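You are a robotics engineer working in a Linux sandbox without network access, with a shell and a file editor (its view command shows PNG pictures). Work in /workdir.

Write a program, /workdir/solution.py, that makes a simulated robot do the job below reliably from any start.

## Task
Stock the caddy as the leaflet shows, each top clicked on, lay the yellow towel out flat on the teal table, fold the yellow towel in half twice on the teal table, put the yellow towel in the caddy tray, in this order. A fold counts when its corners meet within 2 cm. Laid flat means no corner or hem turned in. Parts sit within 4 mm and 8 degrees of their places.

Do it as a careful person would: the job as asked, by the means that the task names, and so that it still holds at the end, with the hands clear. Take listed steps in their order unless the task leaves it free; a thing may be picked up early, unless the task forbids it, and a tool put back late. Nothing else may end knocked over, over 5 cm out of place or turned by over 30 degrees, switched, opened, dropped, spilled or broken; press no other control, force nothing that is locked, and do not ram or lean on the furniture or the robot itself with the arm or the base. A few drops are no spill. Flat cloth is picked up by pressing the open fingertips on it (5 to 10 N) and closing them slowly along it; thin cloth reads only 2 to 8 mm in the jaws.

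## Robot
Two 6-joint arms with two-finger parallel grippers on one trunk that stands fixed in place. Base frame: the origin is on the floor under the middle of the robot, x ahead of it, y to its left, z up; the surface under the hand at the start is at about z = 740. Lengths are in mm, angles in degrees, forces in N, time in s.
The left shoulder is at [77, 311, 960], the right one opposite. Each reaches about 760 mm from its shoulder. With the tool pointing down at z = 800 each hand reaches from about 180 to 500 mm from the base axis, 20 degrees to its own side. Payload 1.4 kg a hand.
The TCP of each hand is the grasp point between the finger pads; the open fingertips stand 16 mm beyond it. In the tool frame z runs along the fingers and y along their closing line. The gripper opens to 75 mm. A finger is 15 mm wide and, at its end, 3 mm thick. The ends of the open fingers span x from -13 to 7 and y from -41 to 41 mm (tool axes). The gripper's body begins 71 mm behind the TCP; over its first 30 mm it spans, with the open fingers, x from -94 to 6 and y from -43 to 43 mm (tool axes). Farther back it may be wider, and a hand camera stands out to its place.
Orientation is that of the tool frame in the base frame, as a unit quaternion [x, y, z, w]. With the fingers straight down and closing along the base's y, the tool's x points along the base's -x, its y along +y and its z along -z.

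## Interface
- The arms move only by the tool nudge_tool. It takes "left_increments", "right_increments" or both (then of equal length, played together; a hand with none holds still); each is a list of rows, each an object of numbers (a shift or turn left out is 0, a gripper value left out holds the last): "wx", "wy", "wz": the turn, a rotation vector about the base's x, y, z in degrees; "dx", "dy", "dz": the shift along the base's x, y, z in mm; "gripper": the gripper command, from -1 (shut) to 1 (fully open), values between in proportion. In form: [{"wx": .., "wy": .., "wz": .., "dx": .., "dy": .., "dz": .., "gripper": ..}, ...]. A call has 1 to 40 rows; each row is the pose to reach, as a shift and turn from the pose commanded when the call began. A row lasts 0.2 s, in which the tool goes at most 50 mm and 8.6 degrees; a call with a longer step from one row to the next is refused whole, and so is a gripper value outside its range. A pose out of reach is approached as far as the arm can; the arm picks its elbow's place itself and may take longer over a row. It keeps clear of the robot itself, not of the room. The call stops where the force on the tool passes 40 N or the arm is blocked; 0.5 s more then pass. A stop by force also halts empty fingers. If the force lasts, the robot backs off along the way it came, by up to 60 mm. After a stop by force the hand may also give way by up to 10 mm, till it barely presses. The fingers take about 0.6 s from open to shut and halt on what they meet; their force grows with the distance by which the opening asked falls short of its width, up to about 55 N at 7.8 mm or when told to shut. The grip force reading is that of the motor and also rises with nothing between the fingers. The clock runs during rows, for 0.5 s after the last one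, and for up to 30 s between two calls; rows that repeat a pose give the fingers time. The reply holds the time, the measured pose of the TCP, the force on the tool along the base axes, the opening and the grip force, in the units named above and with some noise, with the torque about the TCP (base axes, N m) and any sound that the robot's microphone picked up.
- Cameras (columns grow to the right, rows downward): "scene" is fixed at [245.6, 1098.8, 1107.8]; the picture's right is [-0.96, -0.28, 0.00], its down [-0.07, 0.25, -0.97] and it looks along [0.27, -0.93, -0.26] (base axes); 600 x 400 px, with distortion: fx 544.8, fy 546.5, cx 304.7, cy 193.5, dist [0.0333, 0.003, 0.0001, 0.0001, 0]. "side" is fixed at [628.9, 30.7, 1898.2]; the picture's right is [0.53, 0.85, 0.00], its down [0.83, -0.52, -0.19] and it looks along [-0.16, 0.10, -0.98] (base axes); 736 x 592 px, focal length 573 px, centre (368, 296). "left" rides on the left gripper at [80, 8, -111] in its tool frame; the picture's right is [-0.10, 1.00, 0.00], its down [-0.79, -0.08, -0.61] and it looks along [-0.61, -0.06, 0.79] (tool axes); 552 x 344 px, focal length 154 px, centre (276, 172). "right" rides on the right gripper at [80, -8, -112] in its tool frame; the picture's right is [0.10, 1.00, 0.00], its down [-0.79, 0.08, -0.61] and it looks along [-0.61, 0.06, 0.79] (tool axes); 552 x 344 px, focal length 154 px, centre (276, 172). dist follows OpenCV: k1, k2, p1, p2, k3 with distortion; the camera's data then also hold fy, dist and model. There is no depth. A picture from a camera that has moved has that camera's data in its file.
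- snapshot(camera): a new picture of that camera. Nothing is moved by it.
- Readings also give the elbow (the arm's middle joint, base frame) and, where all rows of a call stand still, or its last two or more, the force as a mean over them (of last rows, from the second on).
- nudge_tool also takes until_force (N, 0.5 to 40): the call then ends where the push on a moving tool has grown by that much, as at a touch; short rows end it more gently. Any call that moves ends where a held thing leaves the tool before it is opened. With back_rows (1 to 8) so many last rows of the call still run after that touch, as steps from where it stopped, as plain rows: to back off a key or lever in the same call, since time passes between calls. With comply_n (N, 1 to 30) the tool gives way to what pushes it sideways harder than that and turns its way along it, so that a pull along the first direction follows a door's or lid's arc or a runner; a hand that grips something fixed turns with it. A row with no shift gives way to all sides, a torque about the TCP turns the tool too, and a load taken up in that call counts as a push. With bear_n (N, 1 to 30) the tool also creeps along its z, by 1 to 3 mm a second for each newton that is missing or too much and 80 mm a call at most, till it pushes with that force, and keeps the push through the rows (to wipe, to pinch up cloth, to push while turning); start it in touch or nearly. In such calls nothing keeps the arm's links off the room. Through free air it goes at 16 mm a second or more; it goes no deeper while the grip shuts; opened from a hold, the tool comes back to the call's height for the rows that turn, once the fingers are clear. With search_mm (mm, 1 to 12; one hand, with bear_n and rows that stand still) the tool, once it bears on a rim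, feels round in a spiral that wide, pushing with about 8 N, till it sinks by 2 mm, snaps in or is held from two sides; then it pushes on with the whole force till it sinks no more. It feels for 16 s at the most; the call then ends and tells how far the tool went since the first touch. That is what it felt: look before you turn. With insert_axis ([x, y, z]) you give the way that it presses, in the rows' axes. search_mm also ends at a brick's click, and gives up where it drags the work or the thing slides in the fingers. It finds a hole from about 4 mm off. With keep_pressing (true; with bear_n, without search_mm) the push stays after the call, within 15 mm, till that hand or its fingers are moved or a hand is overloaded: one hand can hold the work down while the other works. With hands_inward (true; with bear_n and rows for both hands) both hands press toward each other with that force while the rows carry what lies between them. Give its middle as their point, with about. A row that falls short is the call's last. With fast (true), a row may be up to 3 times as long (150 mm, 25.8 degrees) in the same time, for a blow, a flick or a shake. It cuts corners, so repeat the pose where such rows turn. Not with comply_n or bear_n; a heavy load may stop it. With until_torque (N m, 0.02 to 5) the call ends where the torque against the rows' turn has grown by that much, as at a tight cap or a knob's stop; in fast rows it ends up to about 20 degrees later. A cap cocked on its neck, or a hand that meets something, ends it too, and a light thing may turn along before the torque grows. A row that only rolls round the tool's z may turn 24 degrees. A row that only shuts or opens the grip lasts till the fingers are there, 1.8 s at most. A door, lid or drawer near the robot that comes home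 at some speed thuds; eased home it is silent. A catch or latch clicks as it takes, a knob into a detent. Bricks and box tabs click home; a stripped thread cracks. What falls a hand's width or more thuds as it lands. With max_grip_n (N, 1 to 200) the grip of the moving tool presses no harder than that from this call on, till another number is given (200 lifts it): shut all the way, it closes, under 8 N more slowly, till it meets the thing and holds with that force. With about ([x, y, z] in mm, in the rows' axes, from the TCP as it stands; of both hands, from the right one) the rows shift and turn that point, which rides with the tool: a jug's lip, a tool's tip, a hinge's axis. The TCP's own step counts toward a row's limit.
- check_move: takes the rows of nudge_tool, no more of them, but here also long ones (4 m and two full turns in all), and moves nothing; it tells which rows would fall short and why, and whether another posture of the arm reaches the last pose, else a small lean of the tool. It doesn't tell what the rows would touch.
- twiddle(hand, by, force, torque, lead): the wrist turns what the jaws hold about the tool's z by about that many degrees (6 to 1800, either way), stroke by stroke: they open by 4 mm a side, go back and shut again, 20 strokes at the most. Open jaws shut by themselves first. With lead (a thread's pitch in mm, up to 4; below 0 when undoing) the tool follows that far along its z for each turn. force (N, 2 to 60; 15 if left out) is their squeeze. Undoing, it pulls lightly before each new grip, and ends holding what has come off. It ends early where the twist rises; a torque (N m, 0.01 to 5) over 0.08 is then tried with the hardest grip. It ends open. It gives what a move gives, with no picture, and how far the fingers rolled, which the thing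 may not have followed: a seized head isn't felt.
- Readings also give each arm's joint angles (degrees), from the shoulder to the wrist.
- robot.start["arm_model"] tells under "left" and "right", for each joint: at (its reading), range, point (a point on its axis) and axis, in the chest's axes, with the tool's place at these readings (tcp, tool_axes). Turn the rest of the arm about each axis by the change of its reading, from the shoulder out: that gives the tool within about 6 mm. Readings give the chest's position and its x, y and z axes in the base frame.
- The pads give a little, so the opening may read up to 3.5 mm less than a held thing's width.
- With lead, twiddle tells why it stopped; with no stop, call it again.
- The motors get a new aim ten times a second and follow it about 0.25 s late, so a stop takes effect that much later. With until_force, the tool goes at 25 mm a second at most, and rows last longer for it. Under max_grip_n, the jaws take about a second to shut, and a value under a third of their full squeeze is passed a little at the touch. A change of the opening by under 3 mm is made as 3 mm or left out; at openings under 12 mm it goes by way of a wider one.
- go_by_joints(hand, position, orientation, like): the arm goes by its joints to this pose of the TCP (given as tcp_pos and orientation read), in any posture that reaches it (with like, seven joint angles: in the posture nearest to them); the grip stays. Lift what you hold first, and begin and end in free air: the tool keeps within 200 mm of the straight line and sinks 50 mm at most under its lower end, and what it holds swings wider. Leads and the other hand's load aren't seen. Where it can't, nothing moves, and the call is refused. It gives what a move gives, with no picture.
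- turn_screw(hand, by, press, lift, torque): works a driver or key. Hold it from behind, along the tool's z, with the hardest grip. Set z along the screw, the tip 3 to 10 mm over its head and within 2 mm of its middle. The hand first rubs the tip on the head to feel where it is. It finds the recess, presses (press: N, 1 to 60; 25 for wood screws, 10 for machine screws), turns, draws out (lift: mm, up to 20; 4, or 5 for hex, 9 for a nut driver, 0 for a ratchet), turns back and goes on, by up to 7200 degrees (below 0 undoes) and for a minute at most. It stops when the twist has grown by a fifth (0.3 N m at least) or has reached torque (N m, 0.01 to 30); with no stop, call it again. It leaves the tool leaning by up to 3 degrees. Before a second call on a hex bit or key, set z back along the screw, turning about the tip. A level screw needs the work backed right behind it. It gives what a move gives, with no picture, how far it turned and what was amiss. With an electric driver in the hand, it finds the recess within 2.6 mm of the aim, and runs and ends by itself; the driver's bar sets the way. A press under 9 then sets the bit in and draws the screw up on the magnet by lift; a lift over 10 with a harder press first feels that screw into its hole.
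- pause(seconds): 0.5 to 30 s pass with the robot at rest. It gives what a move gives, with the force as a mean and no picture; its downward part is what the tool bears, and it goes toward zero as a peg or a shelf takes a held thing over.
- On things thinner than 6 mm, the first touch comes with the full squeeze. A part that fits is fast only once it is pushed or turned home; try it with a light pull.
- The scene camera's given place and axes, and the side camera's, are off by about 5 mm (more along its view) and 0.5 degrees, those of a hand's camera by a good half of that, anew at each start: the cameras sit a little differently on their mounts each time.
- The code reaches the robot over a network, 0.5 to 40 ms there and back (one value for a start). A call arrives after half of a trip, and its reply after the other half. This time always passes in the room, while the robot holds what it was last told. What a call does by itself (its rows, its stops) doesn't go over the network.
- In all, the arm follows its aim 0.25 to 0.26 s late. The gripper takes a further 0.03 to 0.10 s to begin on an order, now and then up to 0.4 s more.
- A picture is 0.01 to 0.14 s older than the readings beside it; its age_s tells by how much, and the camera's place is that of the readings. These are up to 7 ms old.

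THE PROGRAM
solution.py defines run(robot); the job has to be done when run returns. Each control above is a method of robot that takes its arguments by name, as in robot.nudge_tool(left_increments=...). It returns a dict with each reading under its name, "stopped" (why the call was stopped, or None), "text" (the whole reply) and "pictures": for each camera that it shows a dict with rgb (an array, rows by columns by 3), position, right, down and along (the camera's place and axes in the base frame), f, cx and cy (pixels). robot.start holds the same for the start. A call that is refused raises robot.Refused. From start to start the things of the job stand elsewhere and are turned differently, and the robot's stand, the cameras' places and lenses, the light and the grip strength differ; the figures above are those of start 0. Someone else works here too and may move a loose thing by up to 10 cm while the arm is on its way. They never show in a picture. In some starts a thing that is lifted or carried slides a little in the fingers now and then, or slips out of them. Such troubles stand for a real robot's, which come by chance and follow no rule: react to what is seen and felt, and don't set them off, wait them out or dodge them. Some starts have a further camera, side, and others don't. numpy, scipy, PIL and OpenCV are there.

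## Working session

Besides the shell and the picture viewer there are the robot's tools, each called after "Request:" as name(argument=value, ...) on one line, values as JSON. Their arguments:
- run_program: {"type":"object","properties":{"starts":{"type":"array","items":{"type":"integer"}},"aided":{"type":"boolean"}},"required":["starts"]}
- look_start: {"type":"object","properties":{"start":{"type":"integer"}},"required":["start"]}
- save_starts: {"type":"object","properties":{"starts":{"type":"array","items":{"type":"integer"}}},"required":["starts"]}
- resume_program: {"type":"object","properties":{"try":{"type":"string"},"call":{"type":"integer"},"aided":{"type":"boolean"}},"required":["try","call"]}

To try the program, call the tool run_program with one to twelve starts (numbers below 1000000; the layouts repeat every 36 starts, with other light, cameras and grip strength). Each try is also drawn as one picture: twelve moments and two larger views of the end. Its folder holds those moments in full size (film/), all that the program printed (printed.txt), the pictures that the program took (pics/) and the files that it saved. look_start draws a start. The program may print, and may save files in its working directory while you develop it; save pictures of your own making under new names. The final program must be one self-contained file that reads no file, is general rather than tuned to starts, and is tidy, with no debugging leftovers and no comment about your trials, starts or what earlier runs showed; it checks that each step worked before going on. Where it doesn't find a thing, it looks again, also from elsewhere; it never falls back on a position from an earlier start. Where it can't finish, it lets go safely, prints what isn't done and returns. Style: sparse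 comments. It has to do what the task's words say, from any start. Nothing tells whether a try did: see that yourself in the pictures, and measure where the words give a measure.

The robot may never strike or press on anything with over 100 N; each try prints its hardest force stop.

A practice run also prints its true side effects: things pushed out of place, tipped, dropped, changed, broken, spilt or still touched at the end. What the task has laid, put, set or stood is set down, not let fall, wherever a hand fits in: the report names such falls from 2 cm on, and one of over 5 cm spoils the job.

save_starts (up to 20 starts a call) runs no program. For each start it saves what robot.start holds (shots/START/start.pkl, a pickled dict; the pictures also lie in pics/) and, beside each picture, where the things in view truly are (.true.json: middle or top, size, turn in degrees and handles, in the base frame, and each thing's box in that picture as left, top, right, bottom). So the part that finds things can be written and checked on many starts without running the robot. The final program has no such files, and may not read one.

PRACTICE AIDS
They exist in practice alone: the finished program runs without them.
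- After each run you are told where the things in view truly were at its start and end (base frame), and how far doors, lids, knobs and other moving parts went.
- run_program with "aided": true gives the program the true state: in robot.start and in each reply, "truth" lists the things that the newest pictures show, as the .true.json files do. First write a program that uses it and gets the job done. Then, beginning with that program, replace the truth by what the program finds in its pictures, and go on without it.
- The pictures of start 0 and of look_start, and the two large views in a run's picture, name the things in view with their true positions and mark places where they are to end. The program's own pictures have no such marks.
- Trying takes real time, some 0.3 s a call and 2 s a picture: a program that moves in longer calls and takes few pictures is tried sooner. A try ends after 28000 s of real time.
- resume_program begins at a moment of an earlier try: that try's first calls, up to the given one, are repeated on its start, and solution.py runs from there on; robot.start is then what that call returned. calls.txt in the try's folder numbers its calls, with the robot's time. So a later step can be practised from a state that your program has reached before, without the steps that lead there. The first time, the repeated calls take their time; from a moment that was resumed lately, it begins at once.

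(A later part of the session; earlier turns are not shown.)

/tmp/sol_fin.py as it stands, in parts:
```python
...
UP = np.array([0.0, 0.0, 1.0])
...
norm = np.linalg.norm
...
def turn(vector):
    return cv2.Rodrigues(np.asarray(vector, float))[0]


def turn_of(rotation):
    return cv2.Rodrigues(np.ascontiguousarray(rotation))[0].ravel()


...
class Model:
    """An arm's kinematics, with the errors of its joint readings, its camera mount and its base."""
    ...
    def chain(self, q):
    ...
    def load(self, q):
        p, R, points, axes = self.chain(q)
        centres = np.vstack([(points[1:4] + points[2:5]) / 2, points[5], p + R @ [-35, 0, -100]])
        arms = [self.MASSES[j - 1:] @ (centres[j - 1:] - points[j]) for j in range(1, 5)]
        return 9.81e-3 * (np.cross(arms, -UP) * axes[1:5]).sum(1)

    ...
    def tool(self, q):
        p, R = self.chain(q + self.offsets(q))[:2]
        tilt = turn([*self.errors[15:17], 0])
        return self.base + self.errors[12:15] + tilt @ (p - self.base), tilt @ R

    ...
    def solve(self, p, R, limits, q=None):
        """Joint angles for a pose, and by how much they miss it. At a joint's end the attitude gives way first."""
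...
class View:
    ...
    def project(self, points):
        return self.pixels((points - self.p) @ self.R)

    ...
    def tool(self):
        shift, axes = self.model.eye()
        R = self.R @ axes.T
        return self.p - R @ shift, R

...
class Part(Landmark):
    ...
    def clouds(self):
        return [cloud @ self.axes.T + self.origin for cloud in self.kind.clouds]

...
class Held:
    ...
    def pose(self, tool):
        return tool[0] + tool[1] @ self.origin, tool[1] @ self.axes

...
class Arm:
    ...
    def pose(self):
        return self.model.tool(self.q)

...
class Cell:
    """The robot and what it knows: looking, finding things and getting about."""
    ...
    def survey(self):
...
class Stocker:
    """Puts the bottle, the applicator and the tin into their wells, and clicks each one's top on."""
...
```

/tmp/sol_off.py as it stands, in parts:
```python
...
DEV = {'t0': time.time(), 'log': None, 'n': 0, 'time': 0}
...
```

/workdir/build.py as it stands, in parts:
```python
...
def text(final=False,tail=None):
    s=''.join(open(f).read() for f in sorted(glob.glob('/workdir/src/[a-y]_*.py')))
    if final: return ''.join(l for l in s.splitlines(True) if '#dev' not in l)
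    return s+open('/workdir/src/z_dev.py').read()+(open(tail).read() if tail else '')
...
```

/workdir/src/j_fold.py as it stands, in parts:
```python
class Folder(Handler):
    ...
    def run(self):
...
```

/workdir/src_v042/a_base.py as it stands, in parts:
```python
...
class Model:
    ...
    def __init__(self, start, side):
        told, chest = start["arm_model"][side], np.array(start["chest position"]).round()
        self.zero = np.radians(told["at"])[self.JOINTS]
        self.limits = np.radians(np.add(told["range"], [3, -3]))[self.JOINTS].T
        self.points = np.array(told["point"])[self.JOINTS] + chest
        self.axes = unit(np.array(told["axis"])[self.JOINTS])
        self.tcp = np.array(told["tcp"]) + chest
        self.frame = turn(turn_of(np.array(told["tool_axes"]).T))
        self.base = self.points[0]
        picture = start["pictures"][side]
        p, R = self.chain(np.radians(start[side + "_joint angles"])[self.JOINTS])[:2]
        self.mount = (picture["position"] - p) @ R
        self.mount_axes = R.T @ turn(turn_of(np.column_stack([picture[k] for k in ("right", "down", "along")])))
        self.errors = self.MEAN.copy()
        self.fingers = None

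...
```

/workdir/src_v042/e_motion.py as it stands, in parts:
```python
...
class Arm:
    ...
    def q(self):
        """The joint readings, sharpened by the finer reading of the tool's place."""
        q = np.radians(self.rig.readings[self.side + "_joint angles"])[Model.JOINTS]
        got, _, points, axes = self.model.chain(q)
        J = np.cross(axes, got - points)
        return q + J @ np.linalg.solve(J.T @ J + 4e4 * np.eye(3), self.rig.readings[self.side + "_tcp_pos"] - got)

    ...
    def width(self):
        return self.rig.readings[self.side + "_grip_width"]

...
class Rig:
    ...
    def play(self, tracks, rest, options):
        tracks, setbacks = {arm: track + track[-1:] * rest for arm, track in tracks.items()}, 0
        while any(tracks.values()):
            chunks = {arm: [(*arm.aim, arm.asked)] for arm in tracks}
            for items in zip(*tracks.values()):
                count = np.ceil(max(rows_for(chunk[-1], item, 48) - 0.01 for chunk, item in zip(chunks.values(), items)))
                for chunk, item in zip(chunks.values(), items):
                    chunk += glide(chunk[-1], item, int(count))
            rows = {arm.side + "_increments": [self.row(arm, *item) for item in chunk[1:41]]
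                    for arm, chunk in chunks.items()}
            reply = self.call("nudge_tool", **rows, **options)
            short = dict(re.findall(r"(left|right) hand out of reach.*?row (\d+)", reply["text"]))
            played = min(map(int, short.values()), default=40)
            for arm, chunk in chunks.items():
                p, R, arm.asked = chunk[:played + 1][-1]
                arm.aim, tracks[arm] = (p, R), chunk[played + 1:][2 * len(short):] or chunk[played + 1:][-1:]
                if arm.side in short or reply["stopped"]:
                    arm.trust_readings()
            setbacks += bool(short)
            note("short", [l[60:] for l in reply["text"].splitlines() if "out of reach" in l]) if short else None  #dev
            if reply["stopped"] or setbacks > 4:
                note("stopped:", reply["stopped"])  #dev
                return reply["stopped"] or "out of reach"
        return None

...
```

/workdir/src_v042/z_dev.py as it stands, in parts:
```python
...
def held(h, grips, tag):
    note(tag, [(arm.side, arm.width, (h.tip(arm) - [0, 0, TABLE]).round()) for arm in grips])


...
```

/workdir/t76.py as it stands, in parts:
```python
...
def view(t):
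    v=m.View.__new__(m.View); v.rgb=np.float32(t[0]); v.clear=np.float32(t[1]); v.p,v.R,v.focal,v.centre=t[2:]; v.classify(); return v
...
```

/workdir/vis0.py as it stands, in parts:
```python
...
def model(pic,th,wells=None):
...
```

View /tmp/m457.png

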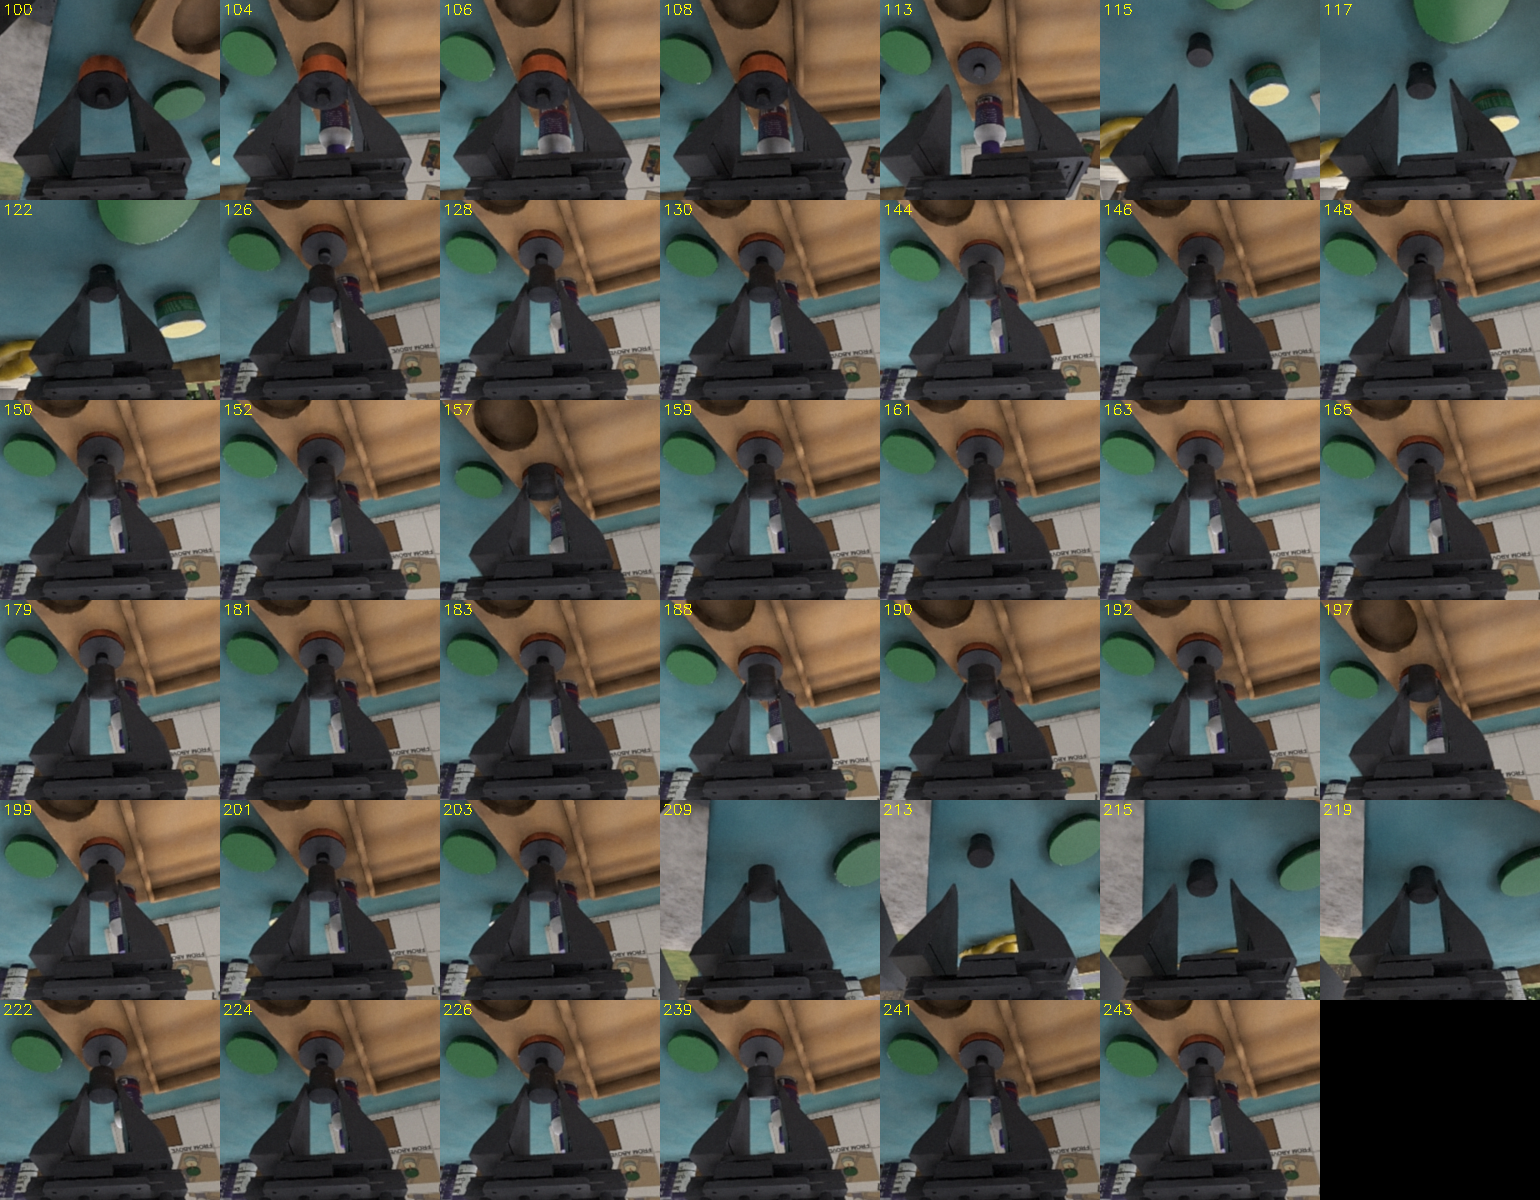

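```bash
cd /workdir; cat src/d_parts.py; python3 - <<'E'
import pickle,glob
f=sorted(glob.glob('shots/*/start.pkl'))[0]
s=pickle.load(open(f,'rb')); print(s['arm_model']['left'])
E
```

```text
class Kind:
    """A turned part: its convex pieces as (radius, height) profiles, the shade, radius and height of its top,
    the shade and height of its side, how high over its foot the fingertips end, where between them it sits,
    and the heights between which its side has that shade."""

    def __init__(self, pieces, top, side, tips, depth, band=(0, 40)):
        self.top, self.side, self.tips, self.depth = top, side, tips, depth
        (radii, heights), self.clouds = np.vstack(pieces).T, [rings(piece) for piece in pieces]
        self.radius, self.height = radii.max(), heights.max()
        levels = np.linspace(3, self.height - 3, 2 + int(self.height / 9))
        skin = rings([*zip(np.interp(levels, heights, radii), levels), (0.5 * top[1], top[2]), (0.9 * top[1], top[2])], 12)
        on_top = np.arange(len(skin)) >= 12 * len(levels)
        self.skin, self.normals = skin - self.height / 2 * UP, unit(unit(skin * [1, 1, 0]) + 1.5 * on_top[:, None] * UP)
        self.band = ~on_top & (skin[:, 2] > band[0]) & (skin[:, 2] < band[1])

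    def grasp(self, R):
        """The TCP's place, counted from the foot, for a tool in this attitude. A flat one takes it with the very tips."""
        lowest, flat = min((R @ [x, 0, TIP])[2] for x in (-8, 5)), R[2, 2] > -0.65
        return np.r_[-(R @ [-1, 0, self.depth + 6 * flat])[:2], self.tips + 3.3 * flat - lowest]

    def shown(self, views, middles, axes, caddy):
        """For parts with these middles and axes: how much of them the views show in the right shade, and in all."""
        first = unit(np.cross(axes, [0.01, 0, 1]))
        frames = np.stack([first, np.cross(axes, first), axes], axis=1)
        points, hits, total = middles[:, None] + self.skin @ frames, 0.0, 1e-6
        for view in views:
            shades = blur(np.dstack([view.shade(self.side[0]), view.shade(self.top[0])]), 1)
            (values, seen), rays = view.read(shades, points), view.p - points
            facing = np.maximum((rays * (self.normals @ frames)).sum(2), 0)
            area = seen * facing / norm(rays, axis=2) ** 3 * (caddy.gap(points) > 0)
            hits, total = hits + (area * np.where(self.band, values[..., 0], values[..., 1])).sum(1), total + area.sum(1)
        return hits, total


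KINDS = {
    "bottle": Kind([[(19.9, 0), (19.9, 70), (17, 76.5), (9, 81.5)], [(8, 81.5), (8, 97.3)]],
                   ("white", 17, 80), ("navy", 38), 38, 0, (19, 68)),
    "tin": Kind([[(25.6, 0), (25.6, 38.5), (24.8, 39.7)]], ("cream", 23, 39), ("green", 10), 21, 6),
    "applicator": Kind([[(24, 0), (24, 25), (23, 28.3)], [(6.5, 28.3), (6.5, 38)]],
                       ("grey", 22, 29), ("orange", 10), 17, 10, (0, 20)),
    "cap": Kind([[(11.3, 0), (11.3, 17.5), (10.3, 19.2)]], ("purple", 11, 16), ("purple", 10), 3, 8),
    "lid": Kind([[(29.3, 0), (29.3, 11), (28.5, 12.2)]], ("green", 29, 11), ("green", 7), 2, 11),
    "grip": Kind([[(12.7, 0), (14.6, 21), (14.6, 24.5), (12.5, 26.6)]], ("black", 14, 20), ("black", 13), 9, 4),
}


def silhouette(view, kind, origin, axes):
    """Points of a part's outline, their outward normals in the picture and their weights."""
    clouds = [cloud @ axes.T + origin for cloud in kind.clouds]
    hulls = []
    for cloud in clouds:
        pixels = view.project(cloud)
        order = cv2.convexHull(np.float32(pixels), returnPoints=False).ravel()
        along = np.roll(pixels[order], -1, 0) - pixels[order]
        hulls.append((cloud[order], pixels[order], unit(np.c_[along[:, 1], -along[:, 0]]), norm(along, axis=1)))
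    pieces = []
    for hull in hulls:
        corners, _, normals, lengths = hull
        counts = np.clip(lengths / 2.5, 1, 15).astype(int)
        edge = np.repeat(np.arange(len(counts)), counts)
        share = np.concatenate([(np.arange(count) + 0.5) / count for count in counts])
        points = corners[edge] + share[:, None] * (np.roll(corners, -1, 0) - corners)[edge]
        outside = view.sees(points)
        for other in hulls:
            if other is not hull:
                outside &= ((view.project(points)[:, None] - other[1]) * other[2]).sum(2).max(1) > 1
        pieces.append((points[outside], normals[edge][outside], np.minimum(lengths / counts / 2.5, 1)[edge][outside]))
    return [np.concatenate(column) for column in zip(*pieces)]


def match_outline(view, points, normals, trust, span):
    found, size = find_edges(view.rgb, view.project(points), normals, span)
    good = (size > 6) & (sample(view.clear, found + 2 * normals) > 0.9)
    return points, normals, found, trust * good


class Part(Landmark):
    """A part with its foot at a height over the table. It stands upright, or else slants toward a bearing."""

    def __init__(self, name, xy, foot=0.0, toward=None, slant=0.0):
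        super().__init__(xy)
        self.name, self.kind, self.foot, self.toward = name, KINDS[name], foot, toward
        self.axes = np.eye(3) if self.upright else swung(np.eye(3), -heading(toward), slant)

    @property
    def upright(self):
        return self.toward is None

    @property
    def origin(self):
        return at_height(self.pose, self.foot)

    def clouds(self):
        return [cloud @ self.axes.T + self.origin for cloud in self.kind.clouds]

    def grasp(self, R):
        return self.origin + self.axes @ self.kind.grasp(self.axes.T @ R)

    def outline(self, view):
        outline = silhouette(view, self.kind, self.origin, self.axes)
        shown = outline[0][:, 2] > TABLE + Caddy.BLOCK + 1 if self.foot and self.axes[2, 2] > 0.1 else slice(None)
        return [column[shown] for column in outline]

    def match(self, view, span):
        points, normals, trust = self.outline(view)
        near = np.clip((480 - norm(self.origin - view.p)) / 300, 0, 0.6)
        return match_outline(view, points, normals, trust * near * self.upright, span)

    def refine(self, views, spans=(4, 3, 2, 2)):
        """Fits the place to the outline in the views; returns the share of the outline that is matched."""
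        for span in spans:
            H, g, hits, count = 0.02 * np.eye(2), np.zeros(2), 0, 0
            for view in views:
                match = match_outline(view, *self.outline(view), span)
                miss, weight, gradient, _ = equations(view, *match, 0.35 * span)
                J = gradient[:, :2]
                H, g = H + J.T @ (J * weight[:, None]), g + J.T @ (weight * miss)
                hits, count = np.add((hits, count), support(view, match))
            self.pose[:2] -= np.linalg.solve(H, g)
        self.first = self.pose.copy()
        return hits / max(count, 15)

    def likeness(self, view, caddy):
        """The share of the part that has its right shade in the view."""
        middle = self.origin + self.kind.height / 2 * self.axes[:, 2]
        return np.divide(*self.kind.shown([view], middle[None], self.axes[None, :, 2], caddy))[0]

    def gap(self, points):
        offset, half = (points - self.origin) @ self.axes, self.kind.height / 2
        return np.maximum(norm(offset[..., :2], axis=-1) - self.kind.radius, np.abs(offset[..., 2] - half) - half)

    @classmethod
    def search(cls, name, views, grid, others):
        """The best place for the part on the grid, outside the other things, or None."""
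        kind, distance = KINDS[name], norm(grid.patch(60), axis=2)
        shade, radius, height = kind.top
        top = grid.average(views, lambda view: view.shade(shade), height, 0.05)[0]
        side = grid.average(views, lambda view: view.shade(kind.side[0]), kind.side[1], 0.05, kind.radius)[0]
        teal = grid.average(views, lambda view: view.teal, 0, 0.05)[0]
        score = (mean_under(top, distance < radius - 1) * (0.5 + mean_under(side, distance < 6))
                 - mean_under(top, (distance > radius + 4) & (distance < radius + 12)) / (1 + (shade != kind.side[0]))
                 - mean_under(teal, distance < kind.radius - 3))
        score *= np.minimum(4 * mean_under(teal, (distance > kind.radius + 4) & (distance < kind.radius + 25)), 1)
        score[np.min([norm(grid.xy - view.model.base[:2], axis=2) for view in views], axis=0) > 760] = 0
        for other in others:
            score[other.gap(grid.points(0)) < kind.radius - 6] = 0
        found = []
        while len(found) < 3 and score.max() > 0.45:
            xy, best = grid.best(score)
            near = sorted(views, key=lambda view: norm(view.p - at_height(xy, 0)))[:8]
            tries = [cls(name, xy + shift) for shift in ((0, 0), (-6, 0), (6, 0), (0, -6), (0, 6))]
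            matched, part = max(((part.refine(near), part) for part in tries), key=lambda item: item[0])
            found.append((best * matched * (matched > 0.4), part))
            part.score = (round(best, 2), round(matched, 2), round(grid.best(np.where(norm(grid.xy - xy, axis=2) < 35, 0, score))[1], 2))  #dev
            part.rival = grid.best(np.where(norm(grid.xy - xy, axis=2) < 35, 0, score))[0]  #dev
            score[(norm(grid.xy - xy, axis=2) < 25) | (score < found[-1][0])] = 0
        best, part = max(found, key=lambda item: item[0], default=(0, None))
        return part if best > 0.28 else None

    @classmethod
    def fallen(cls, name, views, xy, caddy):
        """The part round that place, lying on the table or lodged in the caddy, as its shades show it; or None."""
        kind, random, spread = KINDS[name], np.random.default_rng(0), np.repeat([14, 1], 3)

        def fit(pose, shares):
            poses = np.tile(pose, (3000 if shares[0] == 1 else 1000, 1))
            for share in shares:
                poses = poses + share * spread * random.standard_normal(poses.shape)
                lying = (np.abs(caddy.local(poses[:, :3])[:, :2]) > Caddy.HALF).any(1)
                poses[lying, 2], poses[lying, 5] = TABLE + kind.radius, 0
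                poses[:, 3:] = unit(poses[:, 3:])
                hits, shown = kind.shown(views, poses[:, :3], poses[:, 3:], caddy)
                best = np.argsort(0.4 * shown - hits)[:40]
                poses = np.tile(poses[best], (25, 1))
            axis = unit(poses[:8, 3:].mean(0))
            foot = poses[:8, :3].mean(0) - kind.height / 2 * axis
            part = cls(name, foot, foot[2] - TABLE, bearing(axis), np.degrees(np.arccos(axis[2])))
            agreed = (hits / shown)[best[0]]
            matched = part.refine(views)
            note("fit", 1e4 * (hits - 0.4 * shown)[best[0]], "agreed", agreed, "matched", matched, part.origin - foot, "centre", part.origin + kind.height / 2 * axis, part.toward, np.degrees(np.arccos(axis[2])))  #dev
            return (hits - 0.4 * shown)[best[0]] * matched, agreed, poses[0], part

        shares = (1, 0.3, 0.25, 0.2, 0.15, 0.1, 0.07, 0.05, 0.03)
        first = fit(np.r_[at_height(xy, 35), 0, 0, 0], shares)
        _, agreed, _, part = max(first, fit(first[2] * np.repeat([1, -1], 3), shares[2:]), key=lambda item: item[0])
        return part if agreed > 0.5 else None


class Held:
    """A part in the jaws, with its pose in the tool frame and its looks there."""

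    def __init__(self, part, view):
        self.name, self.kind, (p, R) = part.name, part.kind, view.tool()
        self.origin, self.axes = (part.origin - p) @ R, R.T @ part.axes
        self.looks = np.log(blur(view.rgb, 0.7) + 8)

    def pose(self, tool):
        return tool[0] + tool[1] @ self.origin, tool[1] @ self.axes

    def cover(self, view, mask, value, grow=0):
        for cloud in self.kind.clouds:
            paint(mask, view.project_tool(cloud @ self.axes.T + self.origin), value, grow)

    def has_slid(self, view):
        mask, looks, costs = np.zeros_like(view.clear), np.log(blur(view.rgb, 0.7) + 8), []
        self.cover(view, mask, 1)
        rows, columns = np.nonzero(mask * cv2.erode(view.clear, np.ones((13, 1))))
        for shift in range(-12, 13):
            change = looks[np.clip(rows + shift, 0, len(looks) - 1), columns] - self.looks[rows, columns]
            costs.append(np.minimum(norm(change - np.median(change, axis=0), axis=1), 0.5).mean())
        return min(costs[11:14]) - min(costs) > 0.02 or min(costs) > 0.4

    def fit(self, view, moved):
        """Fits a slide and a turn in the jaws to the outline; returns the share of it that is matched, and the pose."""
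        tool, firmness = view.tool(), np.diag(np.array([2.0, 0.6, 8.0, np.radians(3)]) ** -2)
        slide = np.column_stack([np.cross([0, 1, 0], self.axes[:, 2]), [0, 1, 0], self.axes[:, 2]])
        for span in (4, 3, 3, 2, 2, 2):
            swing = turn([0, moved[3], 0])
            origin, axes = swing @ self.origin + slide @ moved[:3], swing @ self.axes
            match = match_outline(view, *silhouette(view, self.kind, tool[0] + tool[1] @ origin, tool[1] @ axes), span)
            miss, weight, gradient, _ = equations(view, *match, 0.35 * span)
            J = np.c_[gradient @ tool[1] @ slide, (gradient * np.cross(tool[1][:, 1], match[0] - tool[0])).sum(1)]
            moved = moved - np.linalg.solve(J.T @ (J * weight[:, None]) + firmness, J.T @ (weight * miss) + firmness @ moved)
        hits, count = support(view, match)
        return hits / max(count, 10) - 0.005 * moved @ firmness @ moved, origin, axes

    def follow(self, view):
        """Keeps the pose up to date. Returns False where the part has slid and its outline isn't found."""
        if not self.has_slid(view):
            return True
        fits = [self.fit(view, np.array([x, 0, z, 0.0])) for z in (0, -4, -8, -12) for x in (0, -4, 4)]
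        matched, self.origin, self.axes = max(fits, key=lambda fit: fit[0])
        note("SLID", self.name, matched)  #dev
        self.looks = np.log(blur(view.rgb, 0.7) + 8)
        return matched > 0.55


class Heap:
    """The room that the towel takes up."""

    def __init__(self, outline, height=45.0):
        self.corners = cv2.convexHull(np.float32(outline))[:, 0].astype(float)
        along = unit(np.roll(self.corners, -1, 0) - self.corners)
        self.normals, self.height = np.c_[along[:, 1], -along[:, 0]], height

    def gap(self, points):
        beside = (points[..., :2] @ self.normals.T - (self.corners * self.normals).sum(1)).max(-1)
        return np.maximum(beside, points[..., 2] - TABLE - np.clip(3 - 0.4 * beside, 3, self.height))

    @classmethod
    def search(cls, views):
        grid = Grid((120, -800), (900, 700), 5)
        yellow, seen = grid.average(views, lambda view: view.shade("yellow"), 12, 0.02)
        count, labels, stats, _ = cv2.connectedComponentsWithStats(np.uint8((yellow > 0.5 * seen) & (seen > 0.3)))
        if count < 2 or stats[1:, 4].max() < 200:
            return None
        return cls(grid.xy[labels == 1 + np.argmax(stats[1:, 4])])


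class Leaflet(Landmark):
    """The leaflet's stand, a tent of card; its place is the middle of its front edge."""

    WIDTH, DEPTH, HEIGHT = 420.0, 193.0, 265.0

    def gap(self, points):
        x, y, z = np.moveaxis(self.local(points), -1, 0)
        across, rise = unit(np.array([self.HEIGHT, self.DEPTH / 2]))
        return np.maximum((np.abs(x - self.DEPTH / 2) - self.DEPTH / 2) * across + z * rise, np.abs(y) - self.WIDTH / 2)

    @classmethod
    def search(cls, views):
        grid = Grid((300, -400), (950, 900), 5)
        card = grid.average(views, lambda view: view.shade("white") + view.shade("grey") - view.teal, 0, 0.05)[0]
        patch, found = grid.patch(280), []
        for yaw in range(-40, 41, 2):
            x, beyond = patch @ heading(yaw), np.abs(patch @ heading(yaw + 90)) - cls.WIDTH / 2
            score = (2 * mean_under(card, (x > 0) & (x < 30) & (beyond < 0))
                     - mean_under(card, (x < 0) & (x > -25) & (beyond < 0))
                     - 0.3 * mean_under(card, (x > 0) & (x < 60) & (beyond > 0) & (beyond < 25)))
            found.append((*grid.best(score), yaw))
        xy, score, yaw = max(found, key=lambda item: item[1])
        return cls(xy, np.radians(yaw)) if score > 1.35 else None
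{'at': [-32.14, 4.83, 0.0, 103.41, 71.59, 90.58, -32.07], 'range': [[-148.0, 173.0], [-88.0, 118.0], [0.0, 0.0], [2.0, 175.0], [-88.0, 88.0], [2.0, 178.0], [-118.0, 118.0]], 'point': [[60.0, 300.0, -40.9], [76.9, 310.6, 0.0], [76.9, 310.6, 0.0], [95.8, 322.4, 263.1], [308.7, 456.2, 243.3], [342.3, 477.4, 169.5], [308.8, 456.7, 134.0]], 'axis': [[0.0, 0.0, -1.0], [-0.532, 0.8468, 0.0], [0.0, 0.0, 0.0], [-0.532, 0.8468, 0.0], [-0.532, 0.8468, 0.0], [0.8468, 0.532, 0.0029], [0.0029, -0.0102, 0.9999]], 'slides': [False, False, False, False, False, False, False], 'tcp': [264.4, 458.0, 3.2], 'tool_axes': [[-1.0, -0.0013, 0.0029], [-0.0013, 0.9999, 0.0102], [-0.0029, 0.0102, -0.9999]]}
```

Request:
save_starts(starts=[457,459])

```text
shots/457: start.pkl, pics/000_scene.true.json, pics/000_right.true.json, pics/000_left.true.json, pics/000_side.true.json
shots/459: start.pkl, pics/000_scene.true.json, pics/000_right.true.json, pics/000_left.true.json, pics/000_side.true.json
```

```bash
cd /workdir; cat src/z_dev.py | head -90; cat build.py; cat src/c_scene.py | sed -n '/^class Trunk/,$p'; sed -n '/^class View/,/def shade/p' src/b_view.py
```

```text
import os, pickle, time, traceback
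DEV = {'t0': time.time(), 'log': None, 'n': 0, 'time': 0}
cv2.setNumThreads(1)
np.set_printoptions(precision=1, suppress=True, linewidth=200)


def note(*words):
    text = ' '.join('%.2f' % w if isinstance(w, (float, np.floating)) else str(w) for w in words)
    print('[%d %.0fs %.0fr]' % (DEV['n'], DEV['time'], time.time() - DEV['t0']), text, file=DEV['log'], flush=True)


def keep(name, rgb):
    if DEV['log'] or DEV.get('dir'):
        cv2.imwrite(os.path.join(DEV.get('dir', '.'), '%04d_%s.png' % (DEV['n'], name)), np.clip(rgb, 0, 255).astype(np.uint8)[..., ::-1])


class Recorder:
    def __init__(self, robot):
        self.robot, self.start, self.Refused = robot, robot.start, robot.Refused
        self.file = open('calls.pkl', 'wb'); DEV['log'] = open('notes.txt', 'w'); self.put('start', {}, robot.start)

    def put(self, name, args, reply):
        r = dict(reply)
        if 'truth' in r: DEV['truth'] = {t['name']: t for t in r['truth']}
        DEV['time'] = r.get('time', DEV['time'])
        r['pictures'] = {k: dict(p, rgb=cv2.imencode('.png', p['rgb'])[1]) for k, p in r.get('pictures', {}).items()}
        pickle.dump((name, args, r), self.file); self.file.flush()

    def __getattr__(self, name):
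        def call(**args):
            DEV['n'] += 1
            try: reply = getattr(self.robot, name)(**args)
            except self.Refused as e:
                self.put(name, args, {'refused': str(e)}); note('REFUSED', e); raise
            self.put(name, args, reply)
            return reply
        return call


_run = globals().get('run')


def run(robot):
    robot = Recorder(robot)
    try: globals().get('trial', _run)(robot)
    except Exception:
        note(traceback.format_exc()); print(traceback.format_exc()[-300:])


def variant(*values):
    try: return values[int(os.getcwd().split('start')[1].split('_')[0]) % len(values)]
    except Exception: return values[0]


NAMES = {'tin': 'wax tin', 'applicator': 'wax applicator', 'bottle': 'polish bottle', 'lid': 'wax tin lid', 'cap': 'polish cap', 'grip': 'applicator grip'}


def _offset(self):
    t = DEV.get('truth', {}).get('waxing caddy')
    if t and self.scene.caddy: DEV['off'] = np.r_[self.scene.caddy.xy - t['centre'][:2], 0]
    return DEV.get('off', np.zeros(3))


def _truth(self, name, foot, view=None, held=False):
    t = DEV.get('truth', {}).get(NAMES[name])
    if not t: return ''
    return 'true-est %s tilt %s' % (np.r_[t['centre'][:2], t['centre'][2] - t['size'][2] / 2] + _offset(self) - foot, t.get('tilt'))


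def _report(self, tag):
    s = self.scene
    note(tag, 'caddy', s.caddy.pose, 'off', _offset(self), 'leaflet', s.leaflet and s.leaflet.pose, {k: p.xy for k, p in s.parts.items()})


Cell.truth, Cell.report = _truth, _report


class _Out(pickle.Pickler):
    def persistent_id(self, obj):
        if isinstance(obj, type) and globals().get(obj.__name__) is obj: return obj.__name__
        if isinstance(obj, Recorder) or type(obj).__name__ == 'Replay': return 'robot'
        if isinstance(obj, np.ndarray) and obj.ndim > 1 and obj.size > 150000: return 'none'


def checkpoint(state, tag=''):
    if DEV['log']:
        with open('state_%04d.pkl' % DEV['n'], 'wb') as f: _Out(f).dump(state)
        note('checkpoint', tag)
import sys,glob,re
def text(final=False,tail=None):
    s=''.join(open(f).read() for f in sorted(glob.glob('/workdir/src/[a-y]_*.py')))
    if final: return ''.join(l for l in s.splitlines(True) if '#dev' not in l)
    return s+open('/workdir/src/z_dev.py').read()+(open(tail).read() if tail else '')
if __name__=='__main__':
    a=sys.argv[1:]
    open('/workdir/solution.py','w').write(text('final' in a,a[0] if a and a[0]!='final' else None))
class View:
    """A picture of a hand camera, with its pose and the edges that were matched in it."""

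    TEAL = np.array([-0.31, -0.02])
    # Ranges of red, blue and lightness.
    SHADES = {"teal": ((-9, -0.16), (-0.15, 0.2), (-1.2, 9)), "wood": ((0.15, 0.6), (-0.7, -0.2), (-9, 9)),
              "yellow": ((-0.1, 0.45), (-9, -0.65), (-9, 9)), "cream": ((-0.14, 0.18), (-0.65, -0.22), (0.15, 9)),
              "white": ((-0.12, 0.15), (-0.2, 0.1), (-0.05, 9)), "grey": ((-0.12, 0.2), (-0.15, 0.1), (-9, -0.05)),
              "green": ((-9, -0.1), (-9, -0.16), (-9, 9)), "purple": ((0.05, 9), (0.3, 9), (-9, 9)),
              "black": ((-0.15, 0.2), (-0.2, 0.15), (-9, 0.3)), "navy": ((-0.15, 0.35), (0.15, 0.9), (-9, 0)),
              "orange": ((0.55, 9), (-9, -0.2), (-9, 9))}

    def __init__(self, model, q, opening, picture):
        self.model, self.q, self.opening = model, q, opening
        self.focal, self.centre = picture["f"], np.array([picture["cx"], picture["cy"]])
        self.rgb = picture["rgb"].astype(np.float32)
        self.play, self.marks = np.zeros(6), []
        self.place()
        self.mask_hand()
        self.classify()

    def place(self):
        p, R, self.slope = self.model.camera(self.q)
        self.p, self.R = p + self.play[:3], turn(self.play[3:]) @ R
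        joints = self.slope[:, :6] * self.model.PLAY
        self.slack = joints @ joints.T + np.diag([0.3] * 3 + [5e-4] * 3) ** 2

    def forget(self):
        self.rgb = self.clear = self.red = self.blue = self.light = self.teal = self.wood = None

    def pixels(self, seen):
        return self.centre + self.focal * seen[..., :2] / np.maximum(seen[..., 2:], 1)

    def project(self, points):
        return self.pixels((points - self.p) @ self.R)

    def project_tool(self, points):
        shift, axes = self.model.eye()
        return self.pixels((points - shift) @ axes)

    def rays(self, pixels):
        return (pixels - self.centre) / self.focal @ self.R[:, :2].T + self.R[:, 2]

    def tool(self):
        shift, axes = self.model.eye()
        R = self.R @ axes.T
        return self.p - R @ shift, R

    def gradient(self, points, normals):
        """How far each point's image moves along its normal per mm that the point moves."""
        seen = (points - self.p) @ self.R
        across = np.c_[normals, -(normals * seen[:, :2]).sum(1) / seen[:, 2]]
        return self.focal / seen[:, 2:] * across @ self.R.T

    def mask_hand(self):
        mask = np.zeros(self.rgb.shape[:2], np.uint8)
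        mask[3:-3, 3:-3] = 1
        for corners in (finger(-1, self.opening), finger(1, self.opening), HAND):
            paint(mask, self.project_tool(corners), 0, 10 if self.model.fingers is None else 2)
        rays = self.rays(np.dstack(np.meshgrid(np.arange(mask.shape[1]), np.arange(mask.shape[0]))))
        self.clear = (mask * ~Trunk.hides(self.p, rays)).astype(np.float32)

    def without(self, clouds):
        """The same view, blind where these convex things are."""
        view = copy.copy(self)
        view.clear = self.clear.copy()
        for cloud in clouds:
            if ((cloud - self.p) @ self.R[:, 2]).min() > 10:
                paint(view.clear, self.project(cloud), 0, 1)
        return view

    def classify(self):
        """Colours as log ratios to green, with the cast taken out by the table's own colour."""
        logs = np.log(blur(self.rgb, 0.7) + 4)
        red, blue, light = logs[..., 0] - logs[..., 1], logs[..., 2] - logs[..., 1], logs[..., 1]
        table = (red < -0.15) & (np.abs(blue) < 0.2) & (light > 3.8) & (self.clear > 0)
        cast, level = np.zeros(2), np.log(110)
        if table.sum() > 2000:
            cast, level = [np.median(red[table]), np.median(blue[table])] - self.TEAL, np.percentile(light[table], 70)
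        self.red, self.blue, self.light = red - np.float32(cast[0]), blue - np.float32(cast[1]), light - np.float32(level)
        self.teal, self.wood = self.shade("teal"), self.shade("wood")

    def shade(self, name):
```

```bash
cd /workdir; cat > t91.py <<'E'
import sys,json,glob,os,pickle,numpy as np,cv2,build
G={}; exec(compile(build.text(),'sol','exec'),G); globals().update({k:v for k,v in G.items() if not k.startswith('__')})
runname=sys.argv[1]; n=runname.split('start')[1]
start=pickle.load(open('shots/%s/start.pkl'%n,'rb'))
d='runs/%s/pics/'%runname
fs=sorted(glob.glob(d+'*.json'),key=lambda f:int(os.path.basename(f).split('_')[0]))
def q_of(m,j,q0=None):
    C=turn(turn_of(np.column_stack([j[k] for k in ('right','down','along')])))
    R=C@m.mount_axes.T; p=np.array(j['position'])-R@m.mount
    return m.solve(p,R,m.limits+np.radians([[-3],[3]]),q0)
if len(sys.argv)>2 and sys.argv[2]=='elbow':
    m=Model(start,'left')
    for f in fs:
        k=int(os.path.basename(f).split('_')[0])
        if 'left' in f and 285<k<420:
            q,miss=q_of(m,json.load(open(f))); pts=m.chain(q)[2]
            q2,miss2=q_of(m,json.load(open(f)),q*[1,1,0,1,1,1]+np.radians([0,8,2,0,0,0]))
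            print(k,np.degrees(q),round(miss,2),'wrist reach %.1f'%norm(pts[3]-pts[1]),'| other branch',np.degrees(q2),round(miss2,2))
    sys.exit()
class Done(BaseException): pass
class Fake:
    class Refused(Exception): pass
    def __init__(s):
        s.start=start; s.m={k:Model(start,k) for k in('left','right')}
        s.fs=[f for f in fs if not os.path.basename(f).startswith('000')]
        s.r={k:v for k,v in start.items() if k!='pictures'}
        s.cmd={k:s.m[k].chain(np.radians(start[k+'_joint angles'])[Model.JOINTS])[:2] for k in s.m}; s.hold=0; s.cur=''
    def setq(s,k,q):
        a=np.zeros(7); a[Model.JOINTS]=np.degrees(q); s.r[k+'_joint angles']=a; s.r[k+'_tcp_pos']=s.m[k].chain(q)[0]; s.cmd[k]=s.m[k].chain(q)[:2]
    def reply(s,**k): return dict(s.r,text='',stopped=None,**k)
    def pause(s,**k): return s.reply()
    def nudge_tool(s,**k):
        for side in s.m:
            rows=k.get(side+'_increments')
            if rows and rows[-1]:
                r=rows[-1]; p,R=s.cmd[side]
                s.setq(side,s.m[side].solve(p+[r['dx'],r['dy'],r['dz']],turn(np.radians([r['wx'],r['wy'],r['wz']]))@R,s.m[side].limits)[0])
                s.r[side+'_grip_width']=max((r['gripper']+1)*37.5,s.hold)
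        return s.reply(heard='snap')
    def snapshot(s,camera):
        f=s.fs.pop(0); assert camera in f,(camera,f); j=json.load(open(f)); s.cur=os.path.basename(f)[:3]; DEV['n']=int(s.cur)
        s.setq(camera,q_of(s.m[camera],j)[0])
        return s.reply(pictures={camera:dict(j,rgb=cv2.imread(f[:-4]+'png')[...,::-1].copy())})
rb=Fake()
pick=Stocker.pick
def mypick(self,arm,part,R):
    rb.hold=2*part.kind.radius-1.5; print('PICK',part.name,'tilt',np.degrees(np.arccos(-R[2,2])).round()); return pick(self,arm,part,R)
Stocker.pick=mypick
aim=Stocker.aim; ims=[]
def myaim(self,arm,view,foot,axis=UP):
    if arm.held.name in('grip','cap'):
        k=6; im=cv2.resize(view.rgb[85:200,225:330].astype(np.uint8),None,fx=k,fy=k,interpolation=cv2.INTER_CUBIC); im=np.uint8(255*(im/255.)**0.6).copy()
        def draw(pts,c):
            for u in view.project(pts): cv2.circle(im,tuple(int(v) for v in (u-[225,85]+0.5)*k),1,c,-1)
        base=self.scene.parts['applicator' if arm.held.name=='grip' else 'bottle']
        for c in base.clouds(): draw(c,(0,255,0))
        o,a=arm.held.pose(view.tool())
        for c in arm.held.kind.clouds: draw(c@a.T+o,(255,0,0))
        cv2.putText(im,rb.cur,(2,24),0,0.9,(255,255,0),2); ims.append(im)
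        print('  marks',[(getattr(m[0],'name',type(m[0]).__name__),len(m[1])) for m in view.marks],'play',view.play*[1,1,1,57,57,57],'base',base.origin,'held',o,a[:,2]*57,'caddy',self.scene.caddy.pose)
    return aim(self,arm,view,foot,axis)
Stocker.aim=myaim
rel=Stocker.release
def myrel(self,arm,p,R):
    if arm.held.name=='grip': raise Done
    return rel(self,arm,p,R)
Stocker.release=myrel
try:
    cell=Cell(rb); cell.survey(); st=Stocker(cell); st.run()
except Done: pass
finally:
    print(np.degrees(cell.left.model.errors[:6]),cell.left.model.errors[6:9])
    ims=ims[-6:]
    while len(ims)%3: ims.append(ims[0]*0)
    cv2.imwrite('/tmp/ov_%s.png'%n,np.vstack([np.hstack(ims[i:i+3]) for i in range(0,len(ims),3)])[...,::-1])
E
python3 t91.py 043_start459 elbow & time python3 t91.py 043_start457 2>&1 | tail -70; wait; sed -n '/^class Scene/,$p' src/c_scene.py
```

```text
290 [35.1 25.2 87.  31.7 88.5  2.3] 0.0 wrist reach 414.4 | other branch [34.9 70.2  2.  88.  87.3  0.8] 66.88
292 [10.5 44.9 55.8 83.2 71.4 80. ] 0.0 wrist reach 481.9 | other branch [ 5.7 80.8  2.  88.  32.6 18.1] 210.5
296 [22.2 71.3 27.6 40.7 81.7 -5.1] 0.0 wrist reach 512.5 | other branch [22.2 83.7  2.  54.1 81.7 -5.1] 0.87
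315 [21.2 60.9 26.5 56.5 81.1 -6.3] 0.0 wrist reach 513.1 | other branch [21.2 72.8  2.  69.2 81.1 -6.4] 0.36
324 [22.  59.3 25.2 60.9 80.9 -6.4] 0.0 wrist reach 513.7 | other branch [22.  70.4  2.3 72.6 80.9 -6.4] 0.0
344 [21.9 60.3 26.7 57.6 82.3 -5.1] 0.0 wrist reach 513.0 | other branch [21.9 72.4  2.  70.3 82.3 -5.2] 0.44
353 [22.5 60.7 25.4 59.9 82.2 -4.8] 0.0 wrist reach 513.6 | other branch [22.5 72.1  2.1 71.9 82.2 -4.8] 0.0
366 [23.  62.8 24.4 56.5 82.6 -4.6] 0.0 wrist reach 514.0 | other branch [23.  73.2  3.1 67.5 82.6 -4.6] 0.0
387 [22.2 62.3 27.  54.6 82.8 -4.4] 0.0 wrist reach 512.8 | other branch [22.2 74.5  2.  67.6 82.8 -4.5] 0.58
408 [21.4 62.2 26.4 56.3 82.8 -4.5] 0.0 wrist reach 513.2 | other branch [21.4 74.1  2.  68.9 82.8 -4.5] 0.33
[25 0s 9r] survey caddy [372.2 307.7  -0. ] off [0. 0. 0.] leaflet [605. 310.   0.] {'bottle': array([569.3,  45.6]), 'tin': array([490.2,  64.9]), 'applicator': array([260. , 105.9]), 'cap': array([491.6, -79. ]), 'lid': array([355.6, 109.3]), 'grip': array([387.3,  40.2])}
[25 0s 9r] direct bottle [np.float64(9.2)]
PICK bottle tilt 28.0
[31 0s 9r] look bottle 0.79 [ 0.  -0.1] 
[33 0s 9r] look bottle 0.77 [ 0.2 -0.2] 
[33 0s 10r] shut bottle 38.30 [-0.  0. -0.]
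[38 0s 10r] held [26.1  0.4 45.9] 
[41 0s 10r] caddy support 31 31
[41 0s 10r] aim [ -2.8   1.9 -38.5] 
[44 0s 10r] aim [  1.4  -0.1 -23.4] 
[46 0s 10r] aim [  1.2  -0.3 -19.1] 
[48 0s 10r] aim [ -0.   -0.5 -18.8] 
[48 0s 10r] peck (0, 0) [-0.  0. -1.] depth 13.70 [ 0.4  1.  -0.3]
[52 0s 10r] placed bottle [ 1.2 -0.8] 0.14 
[54 0s 11r] direct bottle [np.float64(7.1), 2.5, 5.0, 7.0, 12.5]
PICK bottle tilt 10.0
[56 0s 11r] look bottle 0.53 [0.6 0.2] 
[61 0s 11r] look bottle 0.23 [-1.2  0.7] 
[ 0.2 -0.  -0.1 -3.  -0.7 -0.6] [-2.2  5.3 -1.1]
Traceback (most recent call last):
  File "/workdir/t91.py", line 69, in <module>
    cell=Cell(rb); cell.survey(); st=Stocker(cell); st.run()
                                                    ~~~~~~^^
  File "sol", line 1473, in run
  File "sol", line 1494, in install
  File "/workdir/t91.py", line 47, in mypick
    rb.hold=2*part.kind.radius-1.5; print('PICK',part.name,'tilt',np.degrees(np.arccos(-R[2,2])).round()); return pick(self,arm,part,R)
                                                                                                                  ~~~~^^^^^^^^^^^^^^^^^
  File "sol", line 1611, in pick
  File "sol", line 1593, in still_there
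  File "sol", line 1378, in seek
  File "sol", line 1311, in look
  File "sol", line 1167, in snap
  File "sol", line 1177, in call
  File "/workdir/t91.py", line 41, in snapshot
    f=s.fs.pop(0); assert camera in f,(camera,f); j=json.load(open(f)); s.cur=os.path.basename(f)[:3]; DEV['n']=int(s.cur)
                          ^^^^^^^^^^^
AssertionError: ('right', 'runs/043_start457/pics/079_left.json')

During handling of the above exception, another exception occurred:

Traceback (most recent call last):
  File "/workdir/t91.py", line 75, in <module>
    cv2.imwrite('/tmp/ov_%s.png'%n,np.vstack([np.hstack(ims[i:i+3]) for i in range(0,len(ims),3)])[...,::-1])
                                   ~~~~~~~~~^^^^^^^^^^^^^^^^^^^^^^^^^^^^^^^^^^^^^^^^^^^^^^^^^^^^^^
ValueError: need at least one array to concatenate
class Scene:
    """What is known of the table, kept in step with the arms' calibration by a bundle adjustment."""

    def __init__(self, models):
        self.models, self.views, self.kept = list(models), [], 0
        self.caddy, self.edges, self.parts = None, {}, {}
        self.leaflet, self.towel = None, None
        self.columns, self.covariance = {}, None
        self.random = np.random.default_rng(0)

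    def landmarks(self):
        return [self.caddy, *self.edges.values(), *(part for part in self.parts.values() if part.foot == 0)]

    def obstacles(self, *but):
        things = [Trunk, self.caddy, self.leaflet, self.towel, *self.parts.values()]
        return [thing for thing in things if thing is not None and thing not in but]

    def doubt(self, view):
        """The covariance of the view's pose against the caddy."""
        if self.covariance is None:
            spread = view.slope * view.model.SPREAD
            return spread @ spread.T + np.diag([20.0, 20.0, 0, 0, 0, 0]) ** 2 + view.slack
        anchor = self.caddy if self.caddy in self.columns else self.views[0].marks[0][0]
        J = np.zeros((6, len(self.covariance)))
        J[:, self.columns[view.model]] = view.slope
        J[:2, self.columns[anchor]] = -np.eye(3)[:2]
        return J @ self.covariance @ J.T + view.slack

    def scatter(self, view, doubt):
        """Tries many poses for a view whose pose is still far off, and keeps the best."""
        points, tangents, _ = (np.concatenate(c) for c in zip(*(m.border(view) for m in self.landmarks())))
        seen = view.sees(points)
        if seen.sum() < 15:
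            return
        normals, offsets = view.across(points[seen], tangents[seen])[1], points[seen] - view.p
        root, mean, spread = np.linalg.cholesky(doubt), np.zeros(6), 1.3 * np.eye(6)
        for sigma in (5, 4, 3, 2, 1.5, 1.2):
            teal, draws = blur(view.teal, sigma), mean + self.random.standard_normal((500, 6)) @ spread.T
            moves = draws @ root.T
            frames = np.array([turn(move[3:]) @ view.R for move in moves])
            at = view.pixels((offsets - moves[:, None, :3]) @ frames)
            score = (sample(teal, at + 1.5 * sigma * normals) - sample(teal, at - 1.5 * sigma * normals)).sum(1)
            elite = draws[np.argsort(0.3 * (draws ** 2).sum(1) - score)[:30]]
            mean, spread = elite.mean(0), np.linalg.cholesky(1.5 * np.cov(elite.T) + 1e-3 * np.eye(6))
        view.play = root @ mean
        view.place()

    def register(self, view):
        """Finds the view's pose from the things in it, and leaves out those that aren't where they were."""
        doubt = 2 * self.doubt(view)
        blur_px = view.focal * np.sqrt(np.trace(doubt[3:, 3:]) + np.trace(doubt[:3, :3]) / 300 ** 2)
        if blur_px > 3.5:
            self.scatter(view, doubt)
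        landmarks, firmness = self.landmarks(), np.linalg.inv(doubt)
        for span in (6, 4, 3, 3, 2, 2)[0 if blur_px > 3.5 else 2:]:
            matches = [landmark.match(view, span) for landmark in landmarks]
            joined = [np.concatenate(column) for column in zip(*matches)]
            for _ in range(2):
                miss, weight, _, J = equations(view, *joined, 0.3 * span)
                view.play = view.play - np.linalg.solve(J.T @ (J * weight[:, None]) + firmness,
                                                        J.T @ (weight * miss) + firmness @ view.play)
                view.place()
        view.marks = []
        for landmark, match in zip(landmarks, matches):
            self.mark(view, landmark, match)

    @staticmethod
    def mark(view, landmark, match):
        hits, count = support(view, match)
        if hits >= max(6, 0.4 * count):
            good = match[3] > 0
            view.marks.append((landmark, landmark.local(match[0][good]), *(item[good] for item in match[1:])))

    def add(self, view):
        self.register(view)
        if view.marks:
            self.views.append(view)
            del self.views[self.kept:max(self.kept, len(self.views) - 24)]
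            for old in self.views[:-9] if self.kept else ():
                old.forget()
            self.adjust()

    def adjust(self, rounds=2):
        landmarks = list({id(mark[0]): mark[0] for view in self.views for mark in view.marks}.values())
        blocks = ([(m, "errors", m.MEAN, np.diag(m.SPREAD ** -2.0)) for m in self.models]
                  + [(m, "pose", m.first, np.diag(m.SPREAD ** -2.0)) for m in landmarks]
                  + [(v, "play", np.zeros(6), np.linalg.inv(v.slack)) for v in self.views])
        ends = np.cumsum([len(block[2]) for block in blocks])
        columns = {block[0]: np.arange(end - len(block[2]), end) for block, end in zip(blocks, ends)}
        for _ in range(rounds):
            H, g = np.zeros((ends[-1], ends[-1])), np.zeros(ends[-1])

            def include(where, J, weight, miss):
                H[np.ix_(where, where)] += J.T @ (J * weight[:, None])
                g[where] += J.T @ (weight * miss)

            for owner, name, mean, firmness in blocks:
                H[np.ix_(columns[owner], columns[owner])] += firmness
                g[columns[owner]] += firmness @ (getattr(owner, name) - mean)
            for model in self.models:
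                if model.fingers is not None:
                    shift, axes = model.eye()
                    J = axes.T @ np.c_[-np.eye(3), np.cross(np.eye(3), shift).T]
                    include(columns[model][6:12], J, np.array([4.0, 4.0, 1.0]), -shift @ axes - model.fingers)
            for view in self.views:
                for landmark, local, normals, found, trust in view.marks:
                    points = landmark.world(local)
                    miss, weight, gradient, J = equations(view, points, normals, found, trust)
                    include(np.r_[columns[view.model], columns[landmark], columns[view]],
                            np.c_[J @ view.slope, landmark.slope(points, gradient), J], weight, miss)
            scale = np.diag(H) ** -0.5
            covariance = scale[:, None] * np.linalg.inv(H * np.outer(scale, scale)) * scale
            step = covariance @ g
            for owner, name, _, _ in blocks:
                setattr(owner, name, getattr(owner, name) - step[columns[owner]])
            for view in self.views:
                view.place()
        self.columns, self.covariance = columns, covariance

    def find_table(self, views):
        """The near and the side edges of the teal top."""
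        grid = Grid((40, -1100), (1000, 1100), 3)
        teal, seen = grid.average(views, lambda view: view.teal, 0, 0.02)

        def rise(axis, sign, part):
            inner, outer = np.roll(teal, -4 * sign, axis), np.roll(seen - teal, 4 * sign, axis)
            score = blur((inner * outer * part).sum(1 - axis)[:, None], 1.5)[12:-12, 0]
            return grid.low[axis] + grid.step * (12 + np.argmax(score)), score.max() * grid.step

        near, length = rise(0, 1, grid.xy[..., 0] < self.caddy.xy[0])
        if length > 120:
            self.edges["near"] = TableEdge((near, self.caddy.xy[1] - 300), (-1, 0), 1300)
        for name, sign in (("right", 1), ("left", -1)):
            y, length = rise(1, sign, sign * (self.caddy.xy[1] - grid.xy[..., 1]) > 200)
            if length > 150:
                self.edges[name] = TableEdge((near + 330, y), (0, -sign), 600)
real	0m14.051s
user	0m16.487s
sys	0m0.239s
```

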